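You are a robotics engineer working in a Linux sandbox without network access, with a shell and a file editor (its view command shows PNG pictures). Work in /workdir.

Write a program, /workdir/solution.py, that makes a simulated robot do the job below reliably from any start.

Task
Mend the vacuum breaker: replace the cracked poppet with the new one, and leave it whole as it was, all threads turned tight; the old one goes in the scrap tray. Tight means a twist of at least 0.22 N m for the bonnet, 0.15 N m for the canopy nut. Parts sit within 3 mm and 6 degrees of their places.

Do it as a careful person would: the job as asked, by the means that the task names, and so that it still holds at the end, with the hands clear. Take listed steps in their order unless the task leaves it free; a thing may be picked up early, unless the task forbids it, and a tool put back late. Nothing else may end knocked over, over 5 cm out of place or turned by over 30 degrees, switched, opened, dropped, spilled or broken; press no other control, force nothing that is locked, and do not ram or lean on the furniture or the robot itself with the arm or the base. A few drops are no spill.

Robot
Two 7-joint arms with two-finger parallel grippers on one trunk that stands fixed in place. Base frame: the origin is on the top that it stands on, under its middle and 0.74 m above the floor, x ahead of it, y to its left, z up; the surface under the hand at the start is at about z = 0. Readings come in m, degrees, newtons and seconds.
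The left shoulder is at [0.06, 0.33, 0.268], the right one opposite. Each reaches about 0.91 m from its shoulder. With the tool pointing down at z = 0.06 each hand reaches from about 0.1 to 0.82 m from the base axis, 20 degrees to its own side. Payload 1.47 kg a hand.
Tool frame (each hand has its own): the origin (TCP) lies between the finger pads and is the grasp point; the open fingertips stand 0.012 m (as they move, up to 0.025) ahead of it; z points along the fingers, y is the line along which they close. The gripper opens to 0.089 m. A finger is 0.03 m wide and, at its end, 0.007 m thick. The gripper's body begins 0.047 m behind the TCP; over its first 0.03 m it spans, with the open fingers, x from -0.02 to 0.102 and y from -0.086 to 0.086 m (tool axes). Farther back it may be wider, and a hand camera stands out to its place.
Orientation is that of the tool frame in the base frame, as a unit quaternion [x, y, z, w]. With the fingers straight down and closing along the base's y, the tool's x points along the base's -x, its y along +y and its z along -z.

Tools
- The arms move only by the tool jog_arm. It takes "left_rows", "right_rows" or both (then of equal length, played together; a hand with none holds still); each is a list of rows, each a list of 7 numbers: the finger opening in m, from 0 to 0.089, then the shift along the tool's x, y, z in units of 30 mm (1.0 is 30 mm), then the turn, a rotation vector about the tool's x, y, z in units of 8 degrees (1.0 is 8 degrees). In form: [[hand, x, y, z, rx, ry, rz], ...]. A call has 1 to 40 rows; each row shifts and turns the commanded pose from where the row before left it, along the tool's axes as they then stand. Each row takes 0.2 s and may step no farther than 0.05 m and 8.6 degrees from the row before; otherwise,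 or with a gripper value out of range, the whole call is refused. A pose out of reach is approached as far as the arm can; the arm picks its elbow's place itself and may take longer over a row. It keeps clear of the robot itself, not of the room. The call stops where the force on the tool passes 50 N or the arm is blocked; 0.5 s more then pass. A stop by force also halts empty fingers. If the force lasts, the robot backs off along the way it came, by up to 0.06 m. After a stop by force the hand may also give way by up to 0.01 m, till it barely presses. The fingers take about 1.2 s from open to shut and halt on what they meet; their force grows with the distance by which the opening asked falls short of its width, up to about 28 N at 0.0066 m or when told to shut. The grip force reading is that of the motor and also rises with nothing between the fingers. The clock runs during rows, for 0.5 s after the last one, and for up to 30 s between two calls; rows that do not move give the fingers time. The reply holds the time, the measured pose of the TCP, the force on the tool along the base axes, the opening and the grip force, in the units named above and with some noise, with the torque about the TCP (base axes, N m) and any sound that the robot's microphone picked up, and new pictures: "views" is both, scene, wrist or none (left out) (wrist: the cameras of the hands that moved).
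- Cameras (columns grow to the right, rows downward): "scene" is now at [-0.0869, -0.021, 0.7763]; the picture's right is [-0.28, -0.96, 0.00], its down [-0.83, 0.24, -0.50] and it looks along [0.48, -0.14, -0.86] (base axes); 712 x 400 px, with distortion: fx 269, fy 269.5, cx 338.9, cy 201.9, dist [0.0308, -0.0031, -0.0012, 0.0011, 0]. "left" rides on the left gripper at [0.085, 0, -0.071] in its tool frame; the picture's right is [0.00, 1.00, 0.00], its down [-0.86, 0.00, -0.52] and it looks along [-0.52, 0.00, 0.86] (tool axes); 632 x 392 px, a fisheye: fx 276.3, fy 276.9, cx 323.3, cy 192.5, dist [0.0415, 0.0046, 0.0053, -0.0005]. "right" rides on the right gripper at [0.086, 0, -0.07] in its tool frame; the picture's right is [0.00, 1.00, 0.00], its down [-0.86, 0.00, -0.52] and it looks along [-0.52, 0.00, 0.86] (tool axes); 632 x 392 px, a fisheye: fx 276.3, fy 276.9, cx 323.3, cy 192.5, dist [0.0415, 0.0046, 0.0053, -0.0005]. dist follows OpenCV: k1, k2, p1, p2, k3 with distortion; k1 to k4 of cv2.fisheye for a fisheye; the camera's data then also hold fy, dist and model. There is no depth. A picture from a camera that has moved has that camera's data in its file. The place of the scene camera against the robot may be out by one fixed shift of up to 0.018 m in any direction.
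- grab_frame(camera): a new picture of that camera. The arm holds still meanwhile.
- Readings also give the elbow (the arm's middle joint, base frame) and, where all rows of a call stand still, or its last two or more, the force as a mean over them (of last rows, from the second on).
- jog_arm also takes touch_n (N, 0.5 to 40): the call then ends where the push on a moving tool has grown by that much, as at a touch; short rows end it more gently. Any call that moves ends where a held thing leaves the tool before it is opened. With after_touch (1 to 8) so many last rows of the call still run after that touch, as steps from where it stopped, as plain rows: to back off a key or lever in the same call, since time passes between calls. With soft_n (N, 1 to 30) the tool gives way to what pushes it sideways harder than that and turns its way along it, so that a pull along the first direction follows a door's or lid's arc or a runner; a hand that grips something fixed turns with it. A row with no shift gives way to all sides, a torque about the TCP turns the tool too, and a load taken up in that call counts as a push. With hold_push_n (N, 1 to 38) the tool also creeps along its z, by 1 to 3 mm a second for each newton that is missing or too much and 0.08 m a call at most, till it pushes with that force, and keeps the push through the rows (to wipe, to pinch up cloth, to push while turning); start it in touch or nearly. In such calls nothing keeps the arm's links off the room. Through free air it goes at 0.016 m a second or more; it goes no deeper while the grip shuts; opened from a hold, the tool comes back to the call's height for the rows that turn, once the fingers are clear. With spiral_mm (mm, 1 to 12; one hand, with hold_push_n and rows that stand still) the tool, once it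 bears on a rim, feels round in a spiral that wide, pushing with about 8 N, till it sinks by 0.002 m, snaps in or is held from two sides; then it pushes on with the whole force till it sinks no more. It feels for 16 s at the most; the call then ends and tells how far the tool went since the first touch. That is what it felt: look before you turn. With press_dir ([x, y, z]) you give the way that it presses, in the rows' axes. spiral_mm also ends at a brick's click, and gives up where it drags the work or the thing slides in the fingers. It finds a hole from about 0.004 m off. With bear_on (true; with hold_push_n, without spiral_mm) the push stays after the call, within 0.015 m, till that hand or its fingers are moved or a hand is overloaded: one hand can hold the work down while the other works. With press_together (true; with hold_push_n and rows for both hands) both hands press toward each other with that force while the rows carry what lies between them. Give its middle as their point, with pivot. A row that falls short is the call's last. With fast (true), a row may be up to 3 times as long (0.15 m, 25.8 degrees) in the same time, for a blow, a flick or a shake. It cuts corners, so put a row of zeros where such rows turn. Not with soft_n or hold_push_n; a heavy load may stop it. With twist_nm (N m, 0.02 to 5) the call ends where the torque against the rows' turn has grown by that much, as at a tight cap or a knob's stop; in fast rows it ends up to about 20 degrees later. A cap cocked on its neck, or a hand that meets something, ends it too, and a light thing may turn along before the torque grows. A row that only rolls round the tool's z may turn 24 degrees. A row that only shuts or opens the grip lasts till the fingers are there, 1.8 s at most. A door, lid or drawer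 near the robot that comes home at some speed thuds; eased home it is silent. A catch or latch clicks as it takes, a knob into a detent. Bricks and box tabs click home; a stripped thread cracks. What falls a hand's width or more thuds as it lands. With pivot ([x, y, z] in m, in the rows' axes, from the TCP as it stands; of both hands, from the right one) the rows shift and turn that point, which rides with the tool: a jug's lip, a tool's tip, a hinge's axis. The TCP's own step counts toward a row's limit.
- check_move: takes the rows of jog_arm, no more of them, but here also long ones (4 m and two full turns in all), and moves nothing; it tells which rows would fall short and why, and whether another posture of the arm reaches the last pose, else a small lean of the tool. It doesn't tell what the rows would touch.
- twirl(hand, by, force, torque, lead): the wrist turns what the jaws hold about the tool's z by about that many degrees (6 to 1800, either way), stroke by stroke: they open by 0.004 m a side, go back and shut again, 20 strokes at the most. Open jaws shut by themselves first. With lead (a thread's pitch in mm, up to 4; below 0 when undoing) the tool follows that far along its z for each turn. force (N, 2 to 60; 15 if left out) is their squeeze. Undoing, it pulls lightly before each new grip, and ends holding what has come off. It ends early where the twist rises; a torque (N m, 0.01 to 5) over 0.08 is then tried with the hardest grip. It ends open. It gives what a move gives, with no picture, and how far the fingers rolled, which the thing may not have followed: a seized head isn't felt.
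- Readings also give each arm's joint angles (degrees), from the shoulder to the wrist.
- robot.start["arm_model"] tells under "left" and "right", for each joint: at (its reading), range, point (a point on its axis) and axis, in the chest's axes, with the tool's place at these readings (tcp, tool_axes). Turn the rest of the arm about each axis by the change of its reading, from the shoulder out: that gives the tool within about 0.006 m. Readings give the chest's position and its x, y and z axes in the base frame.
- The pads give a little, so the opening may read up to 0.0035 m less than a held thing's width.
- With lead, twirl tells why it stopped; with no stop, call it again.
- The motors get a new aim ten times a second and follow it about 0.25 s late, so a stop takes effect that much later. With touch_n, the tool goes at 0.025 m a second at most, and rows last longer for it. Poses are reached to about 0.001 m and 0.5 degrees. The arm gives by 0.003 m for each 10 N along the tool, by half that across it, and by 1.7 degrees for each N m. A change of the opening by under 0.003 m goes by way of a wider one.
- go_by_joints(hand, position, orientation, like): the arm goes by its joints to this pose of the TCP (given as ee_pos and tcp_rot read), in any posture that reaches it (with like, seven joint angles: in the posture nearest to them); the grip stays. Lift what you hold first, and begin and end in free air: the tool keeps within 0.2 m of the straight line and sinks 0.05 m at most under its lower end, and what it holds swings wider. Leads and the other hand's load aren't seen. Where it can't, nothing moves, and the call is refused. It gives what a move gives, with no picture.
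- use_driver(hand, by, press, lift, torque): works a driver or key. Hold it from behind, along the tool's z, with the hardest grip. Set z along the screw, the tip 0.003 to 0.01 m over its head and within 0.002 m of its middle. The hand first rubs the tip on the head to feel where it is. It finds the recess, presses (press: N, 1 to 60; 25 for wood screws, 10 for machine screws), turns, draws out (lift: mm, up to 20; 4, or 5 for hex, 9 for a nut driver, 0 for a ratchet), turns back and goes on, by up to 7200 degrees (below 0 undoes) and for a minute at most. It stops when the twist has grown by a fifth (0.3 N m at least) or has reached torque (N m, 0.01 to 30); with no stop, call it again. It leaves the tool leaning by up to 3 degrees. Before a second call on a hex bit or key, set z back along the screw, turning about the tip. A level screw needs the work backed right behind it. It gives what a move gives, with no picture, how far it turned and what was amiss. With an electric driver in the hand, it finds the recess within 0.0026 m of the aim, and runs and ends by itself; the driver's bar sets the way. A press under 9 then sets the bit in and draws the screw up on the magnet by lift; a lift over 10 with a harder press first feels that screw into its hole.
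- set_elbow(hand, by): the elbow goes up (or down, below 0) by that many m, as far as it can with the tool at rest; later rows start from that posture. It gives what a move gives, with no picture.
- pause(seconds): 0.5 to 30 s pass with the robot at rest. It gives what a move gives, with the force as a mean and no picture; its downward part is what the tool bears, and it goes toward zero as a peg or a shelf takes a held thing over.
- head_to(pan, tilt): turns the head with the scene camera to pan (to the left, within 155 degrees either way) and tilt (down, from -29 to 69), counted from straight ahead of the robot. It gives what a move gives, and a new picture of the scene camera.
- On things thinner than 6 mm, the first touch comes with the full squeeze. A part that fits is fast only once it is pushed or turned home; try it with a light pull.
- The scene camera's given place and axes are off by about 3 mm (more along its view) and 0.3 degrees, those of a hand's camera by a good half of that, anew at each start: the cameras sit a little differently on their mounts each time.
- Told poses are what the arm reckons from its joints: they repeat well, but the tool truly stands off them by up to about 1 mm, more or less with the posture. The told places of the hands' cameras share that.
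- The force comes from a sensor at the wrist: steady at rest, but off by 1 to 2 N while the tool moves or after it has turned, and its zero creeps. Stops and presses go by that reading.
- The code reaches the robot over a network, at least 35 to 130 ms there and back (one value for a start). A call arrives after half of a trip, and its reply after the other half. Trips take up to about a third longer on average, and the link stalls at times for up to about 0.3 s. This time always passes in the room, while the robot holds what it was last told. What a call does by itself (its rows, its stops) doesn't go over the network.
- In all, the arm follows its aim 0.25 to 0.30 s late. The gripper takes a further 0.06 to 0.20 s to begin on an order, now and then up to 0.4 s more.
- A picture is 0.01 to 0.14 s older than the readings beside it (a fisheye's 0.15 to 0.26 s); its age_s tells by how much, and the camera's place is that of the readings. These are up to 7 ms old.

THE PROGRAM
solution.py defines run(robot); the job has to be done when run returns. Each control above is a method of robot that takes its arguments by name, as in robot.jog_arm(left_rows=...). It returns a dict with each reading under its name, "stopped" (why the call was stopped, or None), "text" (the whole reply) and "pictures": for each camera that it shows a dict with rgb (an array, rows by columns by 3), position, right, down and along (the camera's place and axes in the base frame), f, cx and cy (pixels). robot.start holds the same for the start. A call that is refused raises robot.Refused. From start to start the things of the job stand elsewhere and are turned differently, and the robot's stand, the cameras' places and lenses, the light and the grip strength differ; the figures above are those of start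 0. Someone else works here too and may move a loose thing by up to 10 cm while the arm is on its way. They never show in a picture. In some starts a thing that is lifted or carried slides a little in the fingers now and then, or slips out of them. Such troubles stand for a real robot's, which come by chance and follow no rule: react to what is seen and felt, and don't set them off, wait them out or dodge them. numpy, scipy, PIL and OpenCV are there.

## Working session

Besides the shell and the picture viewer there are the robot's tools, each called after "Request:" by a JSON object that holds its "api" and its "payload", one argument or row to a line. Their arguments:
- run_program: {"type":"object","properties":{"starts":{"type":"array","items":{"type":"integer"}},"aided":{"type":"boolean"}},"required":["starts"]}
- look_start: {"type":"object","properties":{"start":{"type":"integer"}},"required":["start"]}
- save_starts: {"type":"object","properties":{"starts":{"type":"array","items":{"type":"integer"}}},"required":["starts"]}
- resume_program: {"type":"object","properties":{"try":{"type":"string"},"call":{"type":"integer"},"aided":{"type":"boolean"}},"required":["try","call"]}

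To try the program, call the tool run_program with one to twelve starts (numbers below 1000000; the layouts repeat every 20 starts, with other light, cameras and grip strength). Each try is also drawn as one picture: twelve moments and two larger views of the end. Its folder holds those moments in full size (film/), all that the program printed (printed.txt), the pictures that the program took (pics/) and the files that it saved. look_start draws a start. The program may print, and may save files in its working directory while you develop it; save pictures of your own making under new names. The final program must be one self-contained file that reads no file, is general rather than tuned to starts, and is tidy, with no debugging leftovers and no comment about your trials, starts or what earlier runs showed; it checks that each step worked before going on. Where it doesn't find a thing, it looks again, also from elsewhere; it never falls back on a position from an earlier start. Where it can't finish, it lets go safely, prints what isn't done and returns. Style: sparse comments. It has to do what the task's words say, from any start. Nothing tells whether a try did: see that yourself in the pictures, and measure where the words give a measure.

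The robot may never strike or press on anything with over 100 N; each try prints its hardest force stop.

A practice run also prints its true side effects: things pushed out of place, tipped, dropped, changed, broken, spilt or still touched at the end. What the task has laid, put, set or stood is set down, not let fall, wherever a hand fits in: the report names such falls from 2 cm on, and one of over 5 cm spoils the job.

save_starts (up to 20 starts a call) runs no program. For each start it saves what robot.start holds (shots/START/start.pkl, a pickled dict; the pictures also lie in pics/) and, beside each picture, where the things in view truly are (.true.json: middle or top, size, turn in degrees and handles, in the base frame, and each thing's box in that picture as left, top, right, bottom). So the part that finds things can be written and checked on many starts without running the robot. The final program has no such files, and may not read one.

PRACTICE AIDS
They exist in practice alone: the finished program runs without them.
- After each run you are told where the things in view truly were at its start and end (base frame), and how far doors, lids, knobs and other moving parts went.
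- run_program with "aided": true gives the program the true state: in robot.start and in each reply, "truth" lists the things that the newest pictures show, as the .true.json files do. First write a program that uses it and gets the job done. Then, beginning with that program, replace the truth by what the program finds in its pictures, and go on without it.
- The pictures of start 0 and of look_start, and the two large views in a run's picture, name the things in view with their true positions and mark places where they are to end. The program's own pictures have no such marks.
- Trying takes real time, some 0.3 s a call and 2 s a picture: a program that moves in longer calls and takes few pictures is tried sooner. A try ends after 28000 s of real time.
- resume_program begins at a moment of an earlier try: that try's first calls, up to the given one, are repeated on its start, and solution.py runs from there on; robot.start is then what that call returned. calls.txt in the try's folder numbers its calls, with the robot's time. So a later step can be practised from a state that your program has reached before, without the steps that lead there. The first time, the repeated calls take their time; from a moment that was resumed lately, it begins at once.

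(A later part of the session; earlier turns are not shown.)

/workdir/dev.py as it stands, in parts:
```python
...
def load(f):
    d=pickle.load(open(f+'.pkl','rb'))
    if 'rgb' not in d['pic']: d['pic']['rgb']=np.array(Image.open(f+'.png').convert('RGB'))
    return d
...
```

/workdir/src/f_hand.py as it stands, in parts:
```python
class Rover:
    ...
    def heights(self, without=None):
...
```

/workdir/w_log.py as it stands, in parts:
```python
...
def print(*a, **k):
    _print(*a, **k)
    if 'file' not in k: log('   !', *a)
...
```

Request:
{"api": "run_program", "payload": {
  "starts": [0,2,7],
  "aided": true
}}

```text
start 0: the program ran to its end; ended at 340 s after 181 calls; force stops 0; side effects: none; picture: runs/013_start0/film.png
truly, at the start (base frame, m): new poppet middle [0.144, -0.197, 0.029], turned 83.0 degrees; canopy middle [0.42, -0.173, 0.14], turned -90.0 degrees; canopy nut middle [0.42, -0.173, 0.167], turned -90.0 degrees; scrap top [0.307, -0.138, 0.004], turned 58.0 degrees; handle flange middle [0.265, -0.008, 0.019], turned -90.0 degrees; blue cartridge middle [0.345, -0.008, 0.025], turned -90.0 degrees; faucet handle middle [0.425, -0.008, 0.017], turned -90.0 degrees; bonnet nut middle [0.345, 0.067, 0.011], turned -90.0 degrees; scrap tray middle [0.307, -0.138, 0.014], turned 58.0 degrees; seat seal middle [0.265, 0.067, 0.005], turned -90.0 degrees; red button middle [0.425, 0.067, 0.008], turned -90.0 degrees; spout cap middle [0.5, 0.062, 0.01], turned -90.0 degrees; swivel spout middle [0.285, 0.24, 0.053], turned 0.0 degrees
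truly, at the end (base frame, m): new poppet middle [0.141, -0.196, 0.029], turned 85.0 degrees; canopy middle [0.248, -0.26, 0.019], turned -108.0 degrees; bonnet middle [0.218, -0.07, 0.034], turned 16.0 degrees; canopy nut middle [0.419, -0.065, 0.008], turned 29.0 degrees; cracked poppet middle [0.311, -0.14, 0.033], turned -98.0 degrees; scrap top [0.307, -0.138, 0.004], turned 58.0 degrees; scrap tray middle [0.307, -0.138, 0.014], turned 58.0 degrees; handle flange middle [0.265, -0.008, 0.019], turned -90.0 degrees; blue cartridge middle [0.345, -0.008, 0.025], turned -90.0 degrees; seat seal middle [0.265, 0.067, 0.005], turned -90.0 degrees; bonnet nut middle [0.345, 0.067, 0.011], turned -90.0 degrees; faucet handle middle [0.425, -0.008, 0.017], turned -90.0 degrees; red button middle [0.425, 0.067, 0.008], turned -90.0 degrees
Trying again: the new poppet is not in the fingers.
Trying again: the hand cannot get at the new poppet.
Trying again: the hand cannot get at the new poppet.
Trying again: the hand cannot get at the new poppet.
Stopped: the hand cannot get at the new poppet. Not done: fit the new poppet; fit the bonnet; fit the canopy; fit the canopy nut; check on the cracked poppet

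start 2: the program ran to its end; ended at 653 s after 321 calls; force stops 0; side effects: none; picture: runs/013_start2/film.png
truly, at the start (base frame, m): new poppet middle [0.206, -0.2, 0.029], turned 27.0 degrees; canopy middle [0.37, -0.073, 0.14], turned -90.0 degrees; canopy nut middle [0.37, -0.073, 0.167], turned -90.0 degrees; scrap top [0.23, -0.023, 0.004], turned -90.0 degrees; faucet handle middle [0.375, 0.092, 0.017], turned -90.0 degrees; leaflet middle [0.572, -0.248, 0.133], turned -86.0 degrees; blue cartridge middle [0.295, 0.092, 0.025], turned -90.0 degrees; red button middle [0.375, 0.167, 0.008], turned -90.0 degrees; spout cap middle [0.45, 0.162, 0.01], turned -90.0 degrees; bonnet nut middle [0.295, 0.167, 0.011], turned -90.0 degrees; handle flange middle [0.215, 0.092, 0.019], turned -90.0 degrees; scrap tray middle [0.23, -0.023, 0.014], turned -90.0 degrees; seat seal middle [0.215, 0.167, 0.005], turned -90.0 degrees
truly, at the end (base frame, m): canopy middle [0.371, -0.074, 0.14], turned -151.0 degrees; bonnet middle [0.37, -0.073, 0.139], turned -105.0 degrees; canopy nut middle [0.37, -0.073, 0.167], turned -138.0 degrees; cracked poppet middle [0.229, -0.023, 0.033], turned -102.0 degrees; scrap top [0.23, -0.023, 0.004], turned -90.0 degrees; scrap tray middle [0.23, -0.023, 0.014], turned -90.0 degrees; handle flange middle [0.215, 0.092, 0.019], turned -90.0 degrees; blue cartridge middle [0.295, 0.092, 0.025], turned -90.0 degrees; faucet handle middle [0.375, 0.092, 0.017], turned -90.0 degrees; bonnet nut middle [0.295, 0.167, 0.011], turned -90.0 degrees; seat seal middle [0.215, 0.167, 0.005], turned -90.0 degrees; red button middle [0.375, 0.167, 0.008], turned -90.0 degrees; spout cap middle [0.45, 0.162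, 0.01], turned -90.0 degrees; swivel spout middle [0.235, 0.34, 0.053], turned 0.0 degrees; leaflet middle [0.572, -0.248, 0.133], turned -86.0 degrees
Trying again: the new poppet does not sit home.
The vacuum breaker is mended.

start 7: the program ran to its end; ended at 584 s after 299 calls; force stops 0; side effects: none; picture: runs/013_start7/film.png
truly, at the start (base frame, m): new poppet middle [0.245, -0.295, 0.029], turned -170.0 degrees; canopy middle [0.42, -0.173, 0.14], turned -90.0 degrees; canopy nut middle [0.42, -0.173, 0.167], turned -90.0 degrees; scrap top [0.28, -0.123, 0.004], turned -90.0 degrees; faucet handle middle [0.425, -0.008, 0.017], turned -90.0 degrees; blue cartridge middle [0.345, -0.008, 0.025], turned -90.0 degrees; bonnet nut middle [0.345, 0.067, 0.011], turned -90.0 degrees; red button middle [0.425, 0.067, 0.008], turned -90.0 degrees; handle flange middle [0.265, -0.008, 0.019], turned -90.0 degrees; spout cap middle [0.5, 0.062, 0.01], turned -90.0 degrees; seat seal middle [0.265, 0.067, 0.005], turned -90.0 degrees; scrap tray middle [0.28, -0.123, 0.014], turned -90.0 degrees; leaflet middle [0.638, -0.274, 0.133], turned -92.0 degrees; swivel spout middle [0.285, 0.24, 0.053], turned 0.0 degrees
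truly, at the end (base frame, m): canopy middle [0.42, -0.173, 0.14], turned 143.0 degrees; bonnet middle [0.42, -0.173, 0.139], turned -139.0 degrees; canopy nut middle [0.42, -0.173, 0.167], turned 171.0 degrees; cracked poppet middle [0.282, -0.129, 0.033], turned -100.0 degrees; scrap top [0.28, -0.123, 0.004], turned -90.0 degrees; scrap tray middle [0.28, -0.123, 0.014], turned -90.0 degrees; handle flange middle [0.265, -0.008, 0.019], turned -90.0 degrees; blue cartridge middle [0.345, -0.008, 0.025], turned -90.0 degrees; faucet handle middle [0.425, -0.008, 0.017], turned -90.0 degrees; bonnet nut middle [0.345, 0.067, 0.011], turned -90.0 degrees; seat seal middle [0.265, 0.067, 0.005], turned -90.0 degrees; red button middle [0.425, 0.067, 0.008], turned -90.0 degrees; spout cap middle [0.5, 0.062, 0.01], turned -90.0 degrees; leaflet middle [0.638, -0.274, 0.133], turned -92.0 degrees; swivel spout middle [0.285, 0.24, 0.053], turned 0.0 degrees
The vacuum breaker is mended.
```

```bash
cd /workdir; cat > lf.sh <<'EOF'
#!/bin/bash
sed -e 's/stopped in row \([0-9]*\) (left hand): /r\1 /; s/; the commanded pose.*//; s/, /,/g' | cut -c1-${1:-200}
EOF
chmod +x lf.sh; grep -E '^\s+(#|!)|check' runs/013_start0/log.txt | ./lf.sh 230; tail -32 runs/013_start0/log.txt | ./lf.sh 220
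```

```text
   # calibrate ((array([ 0.4204,-0.1714, 0.    ]),array([-0.0024, 0.0002,-0.0001])),'(0.37 c0.80 e0.39 [ 0.418 -0.172  0.   ] l0)') cpu 0.3
   # find_tray (Tray(centre=array([ 0.31 ,-0.135, 0.   ]),yaw=60),[0.307,-0.138,0.014]) cpu 0.2
   # best_find new poppet mid [ 0.1437 -0.1965  0.029 ] lean 0 err [-0.3  0.5  0. ] tilt 0 s0.60 c0.84 e0.60 (0.60 c0.84 e0.60 [ 0.144 -0.196  0.   ] l0) (0.23 c0.45 e0.39 [-0.06   0.381  0.   ] l0) (0.23 c0.47 e0.37 [-0.059  0.38
   # chart None cpu 0.0
   # feel_axis (array([ 0.2259,-1.0878, 0.    ]),array([ 0.4206,-0.1725, 0.    ])) cpu 0.1
   # fit_held canopy nut mid [ 0.4203 -0.1726  0.1985] lean 0 err [0.3 0.4 0.5] tilt 0 s0.50 c0.71 e0.58 moved [ 0.   0.4 -0. ] cpu 0.1
   # spot_is_free (np.True_,array([ 0.42 ,-0.065, 0.   ])) cpu 0.2
   # lower -0.9 cpu 0.0
   # sight canopy nut mid [ 0.4192 -0.0653  0.0075] lean 0 err [ 0.2 -0.3 -0.5] tilt 0 (0.69 c0.85 e0.68 [ 0.419 -0.065  0.   ] l0) cpu 0.2
   # fit_held canopy mid [ 0.42   -0.173   0.2099] lean 0 err [ 0.   1.  -0.1] tilt 0 s0.58 c0.78 e0.62 moved [-0.1  0.1  0. ] cpu 0.1
   # spot_is_free (np.True_,array([ 0.25,-0.26, 0.  ])) cpu 0.2
   # lower -0.9 cpu 0.0
   # sight canopy mid [ 0.2493 -0.26    0.019 ] lean 0 err [ 1.3 -0.   0. ] tilt 0 (0.67 c0.92 e0.63 [ 0.249 -0.26   0.   ] l0) cpu 0.2
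   # fit_held bonnet mid [ 0.42   -0.1719  0.1676] lean 0 err [ 0.   0.1 -0.4] tilt 0 s0.50 c0.73 e0.57 moved [-0.   0.1  0. ] cpu 0.1
   # spot_is_free (np.True_,array([ 0.22,-0.07, 0.  ])) cpu 0.2
   # lower -1.1 cpu 0.0
   # sight bonnet mid [ 0.219  -0.0701  0.034 ] lean 0 err [ 1.  -0.1  0. ] tilt 0 (0.53 c0.83 e0.54 [ 0.219 -0.07   0.   ] l0) cpu 0.3
   # fit_held cracked poppet mid [ 0.4166 -0.1689  0.1577] lean 1 err [-2.4  4.1 -5.3] tilt 0 s0.30 c0.50 e0.47 moved [-2.7  3.7 -5.5] cpu 0.1
   # find_tray (Tray(centre=array([ 0.305,-0.135, 0.   ]),yaw=60),[0.307,-0.138,0.014]) cpu 0.2
   # lower -6.2 cpu 0.0
   # sight cracked poppet mid [ 0.3118 -0.1394  0.033 ] lean 0 err [0.8 0.6 0. ] tilt 0 (0.52 c0.87 e0.51 [ 0.312 -0.139  0.004] l0) cpu 0.2
150 298.0 old check_scrap.tray_stayed.bench_view.look.rest [0.3115,-0.1402,0.11] q7 -2.9 F [0.02,0.11,0.0] Tz -0.01 o 0.0255   
   # find_tray (Tray(centre=array([ 0.31 ,-0.135, 0.   ]),yaw=60),[0.307,-0.138,0.014]) cpu 0.2
151 299.1 old check_scrap.sight.bench_view.look.rest [0.3115,-0.1402,0.11] q7 -2.9 F [0.04,0.14,0.0] Tz 0.0 o 0.0255   
   # sight cracked poppet mid [ 0.3116 -0.1394  0.033 ] lean 0 err [0.6 0.6 0. ] tilt 0 (0.64 c0.87 e0.63 [ 0.312 -0.139  0.004] l0) cpu 0.2
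   # sight new poppet mid [ 0.1445 -0.1966  0.029 ] lean 0 err [0.5 0.4 0. ] tilt 0 (0.58 c0.89 e0.56 [ 0.145 -0.197  0.   ] l0) cpu 0.2
   # sight new poppet mid [ 0.1445 -0.1969  0.029 ] lean 0 err [0.5 0.1 0. ] tilt 0 (0.64 c0.83 e0.65 [ 0.145 -0.197  0.   ] l0) cpu 0.2
   ! Trying again: the new poppet is not in the fingers.
166    check left hand would fall short: row 4,5,6,7,8,9,10,11,12,13,14,15,16,17 (row 4: the arm would meet the other arm; short by 0.002 m and 4.0 degrees; another posture of the arm reaches the last pose)
   # best_find new poppet mid [0.4405 0.0068 0.015 ] lean 108 err [299.5 202.8 -14. ] tilt 0 s0.59 c0.82 e0.61 (0.59 c0.82 e0.61 [ 0.42  -0.011  0.024] l108) (0.58 c0.81 e0.61 [ 0.42  -0.012  0.024] l108) (0.57 c0.81 e0.59 [ 0.419
   ! Trying again: the hand cannot get at the new poppet.
   ! Trying again: the hand cannot get at the new poppet.
   ! Trying again: the hand cannot get at the new poppet.
   ! Stopped: the hand cannot get at the new poppet. Not done: fit the new poppet; fit the bonnet; fit the canopy; fit the canopy nut; check on the cracked poppet
   # sight new poppet mid [ 0.1445 -0.1966  0.029 ] lean 0 err [0.5 0.4 0. ] tilt 0 (0.58 c0.89 e0.56 [ 0.145 -0.197  0.   ] l0) cpu 0.2
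156 304.7 new pick.seize.move [0.1432,-0.1957,0.1111] q7 0.4 F [0.0,0.2,0.1] Tz 0.01 o 0.0337   
157 307.3 new pick.seize.move [0.1434,-0.1965,0.0651] q7 -0.4 F [-0.2,0.0,0.1] Tz 0.0 o 0.0337   
158 308.1 new pick.seize.sight.bench_view.look.rest [0.1433,-0.1963,0.0648] q7 -0.4 F [-0.09,0.06,0.24] Tz 0.0 o 0.0337   
   # sight new poppet mid [ 0.1445 -0.1969  0.029 ] lean 0 err [0.5 0.1 0. ] tilt 0 (0.64 c0.83 e0.65 [ 0.145 -0.197  0.   ] l0) cpu 0.2
159 309.7 new pick.seize.set_grip.rest [0.1433,-0.1964,0.0649] q7 -0.4 F [-0.05,-0.11,0.23] Tz 0.01 o 0.0141  new:[0.143,-0.197,0.029],83,1  
160 311.1 new pick.seize.move [0.1429,-0.1958,0.1105] q7 -0.2 F [-0.4,-0.1,0.0] Tz -0.01 o 0.0132  new:[0.143,-0.197,0.046],85,0  
161 312.2 new insert.travel [0.1466,-0.1965,0.1431] q7 -0.1 F [1.5,0.0,0.7] Tz 0.01 o 0.0  new:[0.141,-0.196,0.029],85,0 STOP r3 the held thing left the tool
162 313.8 new insert.travel.rest [0.1438,-0.1968,0.1419] q7 -0.3 F [-0.1,-0.02,0.18] Tz 0.0 o 0.0   
   ! Trying again: the new poppet is not in the fingers.
163 315.3 new withdraw.set_grip.rest [0.1438,-0.1968,0.1419] q7 -0.3 F [-0.08,0.0,0.15] Tz 0.0 o 0.0059   
164 317.3 new withdraw.move [0.1433,-0.1963,0.1721] q7 -0.2 F [-0.2,0.1,0.0] Tz -0.01 o 0.0059   
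165 319.3 new pick.search.set_grip.rest [0.1436,-0.1963,0.1722] q7 -0.2 F [-0.08,0.1,-0.08] Tz -0.01 o 0.0889   
166    check left hand would fall short: row 4,5,6,7,8,9,10,11,12,13,14,15,16,17 (row 4: the arm would meet the other arm; short by 0.002 m and 4.0 degrees; another posture of the arm reaches the last pose)
168 321.1 new pick.search.lookouts.travel [0.1544,-0.1644,0.2198] q7 0.1 F [-0.02,0.46,0.12] Tz -0.01 o 0.0889   
169 321.9 new pick.search.look.rest [0.1545,-0.1645,0.2197] q7 0.1 F [0.03,0.2,-0.07] Tz -0.01 o 0.0889   
171 326.5 new pick.search.lookouts.travel [0.1543,-0.1645,0.2202] q7 119.9 F [0.04,-0.24,-0.27] Tz -0.03 o 0.0889   
172 327.3 new pick.search.look.rest [0.1543,-0.1645,0.2203] q7 119.9 F [-0.02,-0.19,-0.23] Tz -0.02 o 0.0889   
   # best_find new poppet mid [0.4405 0.0068 0.015 ] lean 108 err [299.5 202.8 -14. ] tilt 0 s0.59 c0.82 e0.61 (0.59 c0.82 e0.61 [ 0.42  -0.011  0.024] l108) (0.58 c0.81 e0.61 [ 0.42  -0.012  0.024] l108) (0.57 c0.81 e0.
173 330.9 new pick.seize.set_grip.rest [0.1543,-0.1645,0.2202] q7 119.9 F [-0.03,-0.22,-0.26] Tz -0.02 o 0.0341   
   ! Trying again: the hand cannot get at the new poppet.
174 331.9 new withdraw.set_grip.rest [0.1543,-0.1645,0.2202] q7 119.9 F [-0.07,-0.22,-0.27] Tz -0.03 o 0.04   
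175 332.9 new pick.seize.set_grip.rest [0.1543,-0.1645,0.2202] q7 119.9 F [-0.06,-0.24,-0.31] Tz -0.02 o 0.0337   
   ! Trying again: the hand cannot get at the new poppet.
176 333.9 new withdraw.set_grip.rest [0.1543,-0.1645,0.2202] q7 119.9 F [-0.04,-0.21,-0.29] Tz -0.02 o 0.0396   
177 334.9 new pick.seize.set_grip.rest [0.1543,-0.1645,0.2202] q7 119.9 F [-0.01,-0.21,-0.21] Tz -0.03 o 0.0337   
   ! Trying again: the hand cannot get at the new poppet.
178 335.9 new withdraw.set_grip.rest [0.1543,-0.1645,0.2202] q7 119.9 F [0.03,-0.29,-0.27] Tz -0.02 o 0.0396   
179 336.9 new pick.seize.set_grip.rest [0.1543,-0.1645,0.2201] q7 119.9 F [0.07,-0.34,-0.26] Tz -0.02 o 0.0337   
   ! Stopped: the hand cannot get at the new poppet. Not done: fit the new poppet; fit the bonnet; fit the canopy; fit the canopy nut; check on the cracked poppet
180 338.1 - leave.withdraw.set_grip.rest [0.1543,-0.1645,0.2201] q7 119.9 F [0.06,-0.29,-0.34] Tz -0.02 o 0.0396   
181 339.7 - leave.travel [0.1545,-0.1644,0.2801] q7 120.0 F [0.1,-0.18,-0.21] Tz -0.02 o 0.0396   
```

```bash
cd /workdir && ls runs/013_start0/*.png | tr '\n' ' '; cat mont.py; grep -A1 '^172' runs/013_start0/log.txt | cut -c1-500; python mont.py m.png 2 1 - - runs/013_start0/v169*.png runs/013_start0/v172*.png runs/013_start0/v14*inspect*.png runs/013_start0/v158*.png
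```

```text
runs/013_start0/film.png runs/013_start0/v002_x_survey-find_breaker.png runs/013_start0/v004_x_survey-circle_breaker.png runs/013_start0/v006_x_survey-circle_breaker.png runs/013_start0/v008_x_survey-circle_breaker.png runs/013_start0/v010_x_survey-circle_breaker.png runs/013_start0/v013_x_survey-circle_breaker.png runs/013_start0/v015_x_survey-circle_breaker.png runs/013_start0/v017_x_survey-circle_breaker.png runs/013_start0/v020_x_survey.png runs/013_start0/v023_x_survey.png runs/013_start0/v026_x_survey.png runs/013_start0/v083_nut_take_off-inspect_held.png runs/013_start0/v086_nut_spot_is_free-bench_view.png runs/013_start0/v091_nut_sight-bench_view.png runs/013_start0/v097_can_take_off-inspect_held.png runs/013_start0/v100_can_spot_is_free-bench_view.png runs/013_start0/v105_can_sight-bench_view.png runs/013_start0/v127_bon_take_off-inspect_held.png runs/013_start0/v130_bon_spot_is_free-bench_view.png runs/013_start0/v135_bon_sight-bench_view.png runs/013_start0/v141_old_take_off-inspect_held.png runs/013_start0/v144_old_tray_stayed-bench_view.png runs/013_start0/v149_old_sight-bench_view.png runs/013_start0/v150_old_tray_stayed-bench_view.png runs/013_start0/v151_old_sight-bench_view.png runs/013_start0/v155_new_sight-bench_view.png runs/013_start0/v158_new_sight-bench_view.png runs/013_start0/v169_new_pick-search.png runs/013_start0/v172_new_pick-search.png import sys
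from PIL import Image, ImageDraw
# mont.py out cols scale [crop l,t,r,b|-] [rot|-] files
out,cols,sc,crop,rot=sys.argv[1:6]; fs=sys.argv[6:]; cols=int(cols); sc=float(sc)
ims=[]
for f in fs:
    im=Image.open(f).convert('RGB')
    if crop!='-': im=im.crop(tuple(map(int,crop.split(','))))
    if rot!='-': im=im.rotate(180)
    im=im.resize((int(im.width*sc),int(im.height*sc)),Image.BICUBIC)
    ImageDraw.Draw(im).text((3,3),'/'.join(f.split('/')[-3:]),fill=(255,255,0)); ims.append(im)
w=max(i.width for i in ims);h=max(i.height for i in ims)
W=Image.new('RGB',(w*cols,h*((len(ims)+cols-1)//cols)))
for i,im in enumerate(ims): W.paste(im,((i%cols)*w,(i//cols)*h))
W.save(out)
172 327.3 new pick.search.look.rest [0.1543, -0.1645, 0.2203] q7 119.9 F [-0.02, -0.19, -0.23] Tz -0.02 o 0.0889   
   # best_find new poppet mid [0.4405 0.0068 0.015 ] lean 108 err [299.5 202.8 -14. ] tilt 0 s0.59 c0.82 e0.61 (0.59 c0.82 e0.61 [ 0.42  -0.011  0.024] l108) (0.58 c0.81 e0.61 [ 0.42  -0.012  0.024] l108) (0.57 c0.81 e0.59 [ 0.419 -0.012  0.024] l108) (0.56 c0.90 e0.53 [ 0.141 -0.196  0.   ] l0) cpu 1.9
```

View /workdir/m.png

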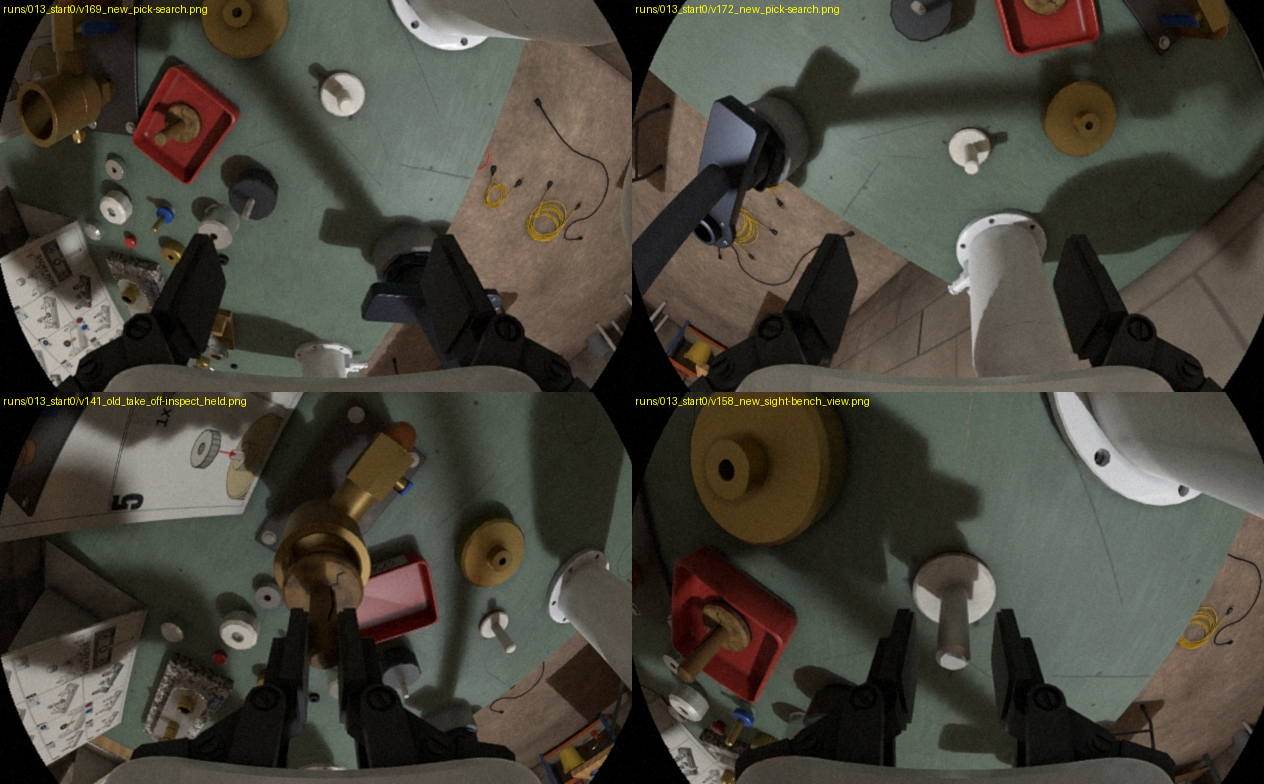

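```bash
cd /workdir && cat > hshow.py <<'EOF'
import sys, numpy as np
from PIL import Image
ims=[]
for d in sys.argv[1:]:
    h=np.load(d+'/heights.npy')
    g=(np.clip(h/0.15,0,1)*255).astype(np.uint8)[::-1,::-1]
    ims.append(g)
Image.fromarray(np.hstack(ims)).resize((len(ims)*260*2,190*2),Image.NEAREST).save('m.png')
EOF
python hshow.py runs/013_start0 runs/013_start2 runs/013_start7; python -c "
import numpy as np
h=np.load('runs/013_start0/heights.npy')
for p in ((0.141,-0.196),(0.42,-0.011)):
    i,j=int(round((p[0]+.15)/.005)),int(round((p[1]+.7)/.005)); print((h[i-3:i+4,j-3:j+4]*1000).astype(int))
"; for s in 2 7; do echo == $s; grep -E '^\s+(#|!)|check ' runs/013_start$s/log.txt | ./lf.sh 170; done
```

```text
[[0 0 0 0 0 0 0]
 [0 0 0 0 0 0 0]
 [0 0 0 0 0 0 0]
 [0 0 0 0 0 0 0]
 [0 0 0 0 0 0 0]
 [0 0 0 0 0 0 0]
 [0 0 0 0 0 0 0]]
[[ 0  0  0  0  0  0  0]
 [ 0  0  0  0  0 55 55]
 [ 0  0  0  0 55 55 55]
 [ 0  0  0  0 55 55 55]
 [ 0  0  0  0 55 55 55]
 [ 0  0  0  0 55 55 55]
 [ 0  0  0  0 55 55 55]]
== 2
   # calibrate ((array([ 0.3691,-0.0735, 0.    ]),array([-0.0011, 0.0005, 0.    ])),'(0.60 c0.81 e0.63 [ 0.367 -0.074  0.   ] l0)') cpu 0.2
   # find_tray (Tray(centre=array([ 0.23 ,-0.025, 0.   ]),yaw=90),[0.23,-0.023,0.014]) cpu 0.2
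   # best_find new poppet mid [ 0.2052 -0.2009  0.029 ] lean 0 err [-0.8 -0.9  0. ] tilt 0 s0.54 c0.92 e0.50 (0.54 c0.92 e0.50 [ 0.205 -0.201  0.   ] l0) (0.24 c0.63 e0.3
   # chart None cpu 0.0
   # feel_axis (array([1.0465,0.3504,0.    ]),array([ 0.3702,-0.0731, 0.    ])) cpu 0.1
   # fit_held canopy nut mid [ 0.3703 -0.0716  0.2006] lean 0 err [0.3 1.4 1.6] tilt 0 s0.54 c0.70 e0.63 moved [-0.   1.2  1.8] cpu 0.1
   # spot_is_free (np.True_,array([ 0.28,-0.13, 0.  ])) cpu 0.2
   # lower 0.7 cpu 0.0
   # sight canopy nut mid [ 0.2816 -0.1297  0.0075] lean 0 err [ 0.6 -0.7 -0.5] tilt 0 (0.62 c0.88 e0.61 [ 0.282 -0.13   0.   ] l0) cpu 0.2
   # fit_held canopy mid [ 0.3705 -0.0718  0.2094] lean 0 err [-0.5  0.2 -0.6] tilt 0 s0.57 c0.77 e0.62 moved [-0.3  0.4 -0. ] cpu 0.1
   # spot_is_free (np.True_,array([ 0.295,-0.245, 0.   ])) cpu 0.2
   # lower -0.9 cpu 0.0
   # sight canopy mid [ 0.2971 -0.2459  0.019 ] lean 0 err [ 0.1 -0.9  0. ] tilt 0 (0.62 c0.93 e0.57 [ 0.297 -0.246  0.   ] l0) cpu 0.3
   # fit_held bonnet mid [ 0.3703 -0.0728  0.1677] lean 0 err [ 0.3  0.2 -0.3] tilt 0 s0.52 c0.76 e0.57 moved [ 0.  -0.2  0. ] cpu 0.1
   # spot_is_free (np.True_,array([0.34,0.04,0.  ])) cpu 0.2
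   # lower -1.1 cpu 0.0
   # sight bonnet mid [0.3398 0.0401 0.034 ] lean 0 err [-0.2  0.1  0. ] tilt 0 (0.54 c0.76 e0.59 [0.34 0.04 0.  ] l0) cpu 0.3
   # fit_held cracked poppet mid [ 0.3717 -0.0753  0.1647] lean 0 err [ 1.7 -2.3  2.7] tilt 0 s0.40 c0.60 e0.54 moved [ 1.5 -2.   2.3] cpu 0.1
   # find_tray (Tray(centre=array([ 0.23 ,-0.025, 0.   ]),yaw=90),[0.23,-0.023,0.014]) cpu 0.2
   # lower 1.3 cpu 0.0
   # sight cracked poppet mid [ 0.2294 -0.0234  0.033 ] lean 0 err [ 0.4 -0.4  0. ] tilt 0 (0.51 c0.90 e0.49 [ 0.229 -0.023  0.004] l0) cpu 0.2
   # find_tray (Tray(centre=array([ 0.23 ,-0.025, 0.   ]),yaw=90),[0.23,-0.023,0.014]) cpu 0.2
   # sight cracked poppet mid [ 0.2293 -0.0234  0.033 ] lean 0 err [ 0.3 -0.4  0. ] tilt 0 (0.65 c0.89 e0.63 [ 0.229 -0.023  0.004] l0) cpu 0.3
   # sight new poppet mid [ 0.2171 -0.1421  0.029 ] lean 0 err [ 0.1 -0.1  0. ] tilt 0 (0.64 c0.83 e0.65 [ 0.217 -0.142  0.   ] l0) cpu 0.2
   # sight new poppet mid [ 0.2169 -0.1416  0.029 ] lean 0 err [-0.1  0.4  0. ] tilt 0 (0.68 c0.91 e0.64 [ 0.217 -0.142  0.   ] l0) cpu 0.2
   # sight new poppet mid [ 0.2171 -0.1415  0.029 ] lean 0 err [0.1 0.5 0. ] tilt 0 (0.71 c0.88 e0.69 [ 0.217 -0.142  0.   ] l0) cpu 0.2
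   # fit_held new poppet mid [ 0.3696 -0.0725  0.1638] lean 0 err [-0.4  0.5 -0.2] tilt 1 s0.44 c0.79 e0.47 moved [-0.7  0.9  0. ] cpu 0.1
   # lower 37.0 cpu 0.0
   # lower -0.6 cpu 0.0
   # fit_on_axis new poppet mid [ 0.3702 -0.0731  0.1089] lean 0 err [1.2 0.9 4.9] tilt 0 s0.16 c0.33 e0.34 cpu 0.0
   # fit_held new poppet mid [ 0.3691 -0.0737  0.1588] lean 1 err [ 0.1  0.3 -0.2] tilt 0 s0.53 c0.79 e0.56 moved [-0.1  0.1 -4.7] cpu 0.1
   ! Trying again: the new poppet does not sit home.
   # fit_held new poppet mid [ 0.3694 -0.0734  0.1632] lean 1 err [ 0.4 -0.4  0.2] tilt 1 s0.54 c0.78 e0.57 moved [ 0.1 -0.1 -0. ] cpu 0.1
   # lower 1.9 cpu 0.0
   # fit_on_axis new poppet mid [ 0.3702 -0.0731  0.1067] lean 0 err [ 1.2 -0.1  2.8] tilt 0 s0.20 c0.33 e0.42 cpu 0.0
   # sight bonnet mid [0.3398 0.0403 0.034 ] lean 0 err [-0.2  0.3  0. ] tilt 0 (0.56 c0.77 e0.60 [0.34 0.04 0.  ] l0) cpu 0.3
   # sight bonnet mid [0.3399 0.0403 0.034 ] lean 0 err [-0.1  0.3  0. ] tilt 0 (0.51 c0.68 e0.62 [0.34 0.04 0.  ] l0) cpu 0.2
   # fit_held bonnet mid [ 0.3694 -0.0723  0.1675] lean 1 err [ 0.4 -0.3 -0.5] tilt 1 s0.36 c0.66 e0.45 moved [ 0.1 -0.1 -0. ] cpu 0.1
   # lower 0.3 cpu 0.0
   # fit_on_axis bonnet mid [ 0.3702 -0.0731  0.1385] lean 0 err [ 0.2 -0.1 -0.5] tilt 0 s0.46 c0.65 e0.57 cpu 0.0
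   # sight canopy mid [ 0.2969 -0.2456  0.019 ] lean 0 err [-0.1 -0.6  0. ] tilt 0 (0.68 c0.85 e0.68 [ 0.297 -0.246  0.   ] l0) cpu 0.3
   # sight canopy mid [ 0.2964 -0.2459  0.019 ] lean 0 err [-0.6 -0.9  0. ] tilt 0 (0.71 c0.90 e0.68 [ 0.296 -0.246  0.   ] l0) cpu 0.2
   # fit_held canopy mid [ 0.3699 -0.0729  0.2101] lean 0 err [-0.1  0.1  0.1] tilt 0 s0.60 c0.79 e0.64 moved [ 0.1 -0.1  0. ] cpu 0.1
   # lower 0.4 cpu 0.0
   # fit_on_axis canopy mid [ 0.3702 -0.0731  0.1388] lean 0 err [-0.8  0.9 -1.2] tilt 0 s0.48 c0.65 e0.60 cpu 0.0
   # sight canopy nut mid [ 0.2813 -0.1297  0.0075] lean 0 err [ 0.3 -0.7 -0.5] tilt 0 (0.69 c0.88 e0.67 [ 0.281 -0.13   0.   ] l0) cpu 0.2
   # sight canopy nut mid [ 0.2817 -0.1296  0.0075] lean 0 err [ 0.7 -0.6 -0.5] tilt 0 (0.72 c0.86 e0.71 [ 0.282 -0.13   0.   ] l0) cpu 0.2
   # fit_held canopy nut mid [ 0.3699 -0.0722  0.1992] lean 0 err [-0.1  0.8  0.2] tilt 0 s0.53 c0.62 e0.69 moved [-0.4  0.5  0. ] cpu 0.1
   # lower 0.4 cpu 0.0
   # fit_on_axis canopy nut mid [ 0.3702 -0.0731  0.1664] lean 0 err [ 0.2 -0.1 -0.6] tilt 0 s0.50 c0.62 e0.65 cpu 0.0
   # find_tray (Tray(centre=array([ 0.23 ,-0.025, 0.   ]),yaw=90),[0.23,-0.023,0.014]) cpu 0.2
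   # sight cracked poppet mid [ 0.2288 -0.0235  0.033 ] lean 0 err [-0.2 -0.5  0. ] tilt 0 (0.53 c0.89 e0.51 [ 0.229 -0.023  0.004] l0) cpu 0.2
   ! The vacuum breaker is mended.
== 7
   # calibrate ((array([ 0.4211,-0.1729, 0.    ]),array([-0.0014,-0.0008,-0.0016])),'(0.57 c0.85 e0.57 [ 0.419 -0.172  0.   ] l0)') cpu 0.3
   # find_tray (Tray(centre=array([ 0.28 ,-0.125, 0.   ]),yaw=90),[0.28,-0.123,0.014]) cpu 0.2
   # best_find new poppet mid [ 0.2465 -0.2955  0.029 ] lean 0 err [ 1.5 -0.5  0. ] tilt 0 s0.64 c0.93 e0.59 (0.64 c0.93 e0.59 [ 0.246 -0.296  0.   ] l0) (0.18 c0.52 e0.2
   # chart None cpu 0.0
   # feel_axis (array([-1.0434, 0.0919, 0.    ]),array([ 0.42  ,-0.1728, 0.    ])) cpu 0.1
   # fit_held canopy nut mid [ 0.4197 -0.173   0.1988] lean 0 err [-0.3  0.  -0.2] tilt 0 s0.53 c0.69 e0.64 moved [-0.  -0.2  0. ] cpu 0.1
   # spot_is_free (np.True_,array([ 0.42 ,-0.065, 0.   ])) cpu 0.2
   # lower -1.2 cpu 0.0
   # sight canopy nut mid [ 0.4195 -0.065   0.0075] lean 0 err [-0.5  0.  -0.5] tilt 0 (0.67 c0.86 e0.67 [ 0.419 -0.065  0.   ] l0) cpu 0.2
   # fit_held canopy mid [ 0.4184 -0.1718  0.2098] lean 0 err [-0.6  1.2 -2.2] tilt 0 s0.45 c0.77 e0.49 moved [-0.8  1.2  0. ] cpu 0.1
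   # spot_is_free (np.True_,array([ 0.155,-0.15 , 0.   ])) cpu 0.2
   # lower -2.7 cpu 0.0
   # sight canopy mid [ 0.1558 -0.1526  0.019 ] lean 0 err [-0.2  0.4  0. ] tilt 0 (0.51 c0.92 e0.47 [ 0.156 -0.153  0.   ] l0) cpu 0.3
   # fit_held bonnet mid [ 0.4195 -0.1737  0.1678] lean 0 err [-0.5 -1.7 -2.2] tilt 0 s0.35 c0.70 e0.41 moved [ 0.1 -1.3 -0. ] cpu 0.1
   # spot_is_free (np.True_,array([ 0.31,-0.24, 0.  ])) cpu 0.2
   # lower -3.0 cpu 0.0
   # sight bonnet mid [ 0.3101 -0.2411  0.034 ] lean 0 err [ 0.1 -0.1  0. ] tilt 0 (0.51 c0.91 e0.48 [ 0.31  -0.241  0.   ] l0) cpu 0.2
   # fit_held cracked poppet mid [ 0.418  -0.1688  0.1599] lean 0 err [-2.   4.2 -4.1] tilt 1 s0.35 c0.51 e0.53 moved [-2.3  3.2 -3. ] cpu 0.1
   # find_tray (Tray(centre=array([ 0.28,-0.12, 0.  ]),yaw=90),[0.28,-0.123,0.014]) cpu 0.2
   # lower -4.4 cpu 0.0
   # sight cracked poppet mid [ 0.2819 -0.1289  0.033 ] lean 0 err [-0.1  0.1  0. ] tilt 0 (0.53 c0.88 e0.51 [ 0.282 -0.129  0.004] l0) cpu 0.2
   # find_tray (Tray(centre=array([ 0.28 ,-0.125, 0.   ]),yaw=90),[0.28,-0.123,0.014]) cpu 0.2
   # sight cracked poppet mid [ 0.2818 -0.1291  0.033 ] lean 0 err [-0.2 -0.1  0. ] tilt 0 (0.62 c0.89 e0.60 [ 0.282 -0.129  0.004] l0) cpu 0.2
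   # sight new poppet mid [ 0.2451 -0.2949  0.029 ] lean 0 err [0.1 0.1 0. ] tilt 0 (0.56 c0.92 e0.52 [ 0.245 -0.295  0.   ] l0) cpu 0.2
   # sight new poppet mid [ 0.2453 -0.2951  0.029 ] lean 0 err [ 0.3 -0.1  0. ] tilt 0 (0.74 c0.93 e0.68 [ 0.245 -0.295  0.   ] l0) cpu 0.2
   # fit_held new poppet mid [ 0.4207 -0.1722  0.1631] lean 0 err [-0.3  0.8  0.1] tilt 0 s0.52 c0.79 e0.56 moved [-0.1  0.1 -0. ] cpu 0.1
   # lower 0.1 cpu 0.0
   # fit_on_axis new poppet mid [ 0.42   -0.1728  0.1038] lean 0 err [-1.   1.2 -0.2] tilt 0 s0.23 c0.34 e0.46 cpu 0.0
   # sight bonnet mid [ 0.3099 -0.2412  0.034 ] lean 0 err [-0.1 -0.2  0. ] tilt 0 (0.59 c0.91 e0.56 [ 0.31  -0.241  0.   ] l0) cpu 0.3
   # sight bonnet mid [ 0.3099 -0.241   0.034 ] lean 0 err [-0.1 -0.   0. ] tilt 0 (0.46 c0.68 e0.56 [ 0.31  -0.241  0.   ] l0) cpu 0.2
   # fit_held bonnet mid [ 0.4203 -0.1725  0.1673] lean 0 err [ 0.3 -0.5  0.3] tilt 0 s0.33 c0.67 e0.40 moved [ 0.3 -0.4  0. ] cpu 0.1
   # lower 0.4 cpu 0.0
   # fit_on_axis bonnet mid [ 0.42   -0.1728  0.1397] lean 0 err [0.  0.2 0.7] tilt 0 s0.45 c0.62 e0.59 cpu 0.0
   # sight canopy mid [ 0.1558 -0.1525  0.019 ] lean 0 err [-0.2  0.5  0. ] tilt 0 (0.68 c0.83 e0.69 [ 0.156 -0.153  0.   ] l0) cpu 0.2
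   # sight canopy mid [ 0.1552 -0.1521  0.019 ] lean 0 err [-0.8  0.9  0. ] tilt 0 (0.61 c0.85 e0.61 [ 0.155 -0.152  0.   ] l0) cpu 0.2
   # fit_held canopy mid [ 0.42   -0.1728  0.2105] lean 0 err [ 0.   0.2 -0.5] tilt 0 s0.60 c0.79 e0.64 moved [ 0.1 -0.2  0. ] cpu 0.1
   # lower 0.4 cpu 0.0
   # fit_on_axis canopy mid [ 0.42   -0.1728  0.1404] lean 0 err [0.  0.2 0.4] tilt 0 s0.48 c0.68 e0.58 cpu 0.0
   # sight canopy nut mid [ 0.4198 -0.0651  0.0075] lean 0 err [-0.2 -0.1 -0.5] tilt 0 (0.70 c0.85 e0.71 [ 0.42  -0.065  0.   ] l0) cpu 0.2
   # sight canopy nut mid [ 0.4201 -0.0651  0.0075] lean 0 err [ 0.1 -0.1 -0.5] tilt 0 (0.51 c0.61 e0.67 [ 0.42  -0.065  0.   ] l0) cpu 0.2
   # fit_held canopy nut mid [ 0.4195 -0.1736  0.1983] lean 0 err [-0.5  0.4 -0.7] tilt 0 s0.58 c0.63 e0.74 moved [ 0.1 -0.2 -0. ] cpu 0.1
   # lower -0.0 cpu 0.0
   # fit_on_axis canopy nut mid [ 0.42   -0.1728  0.1671] lean 0 err [0.  0.2 0.1] tilt 0 s0.61 c0.79 e0.65 cpu 0.0
   # find_tray (Tray(centre=array([ 0.28 ,-0.125, 0.   ]),yaw=90),[0.28,-0.123,0.014]) cpu 0.2
   # sight cracked poppet mid [ 0.2815 -0.129   0.033 ] lean 0 err [-0.5 -0.   0. ] tilt 0 (0.52 c0.89 e0.50 [ 0.281 -0.129  0.004] l0) cpu 0.2
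   ! The vacuum breaker is mended.
```

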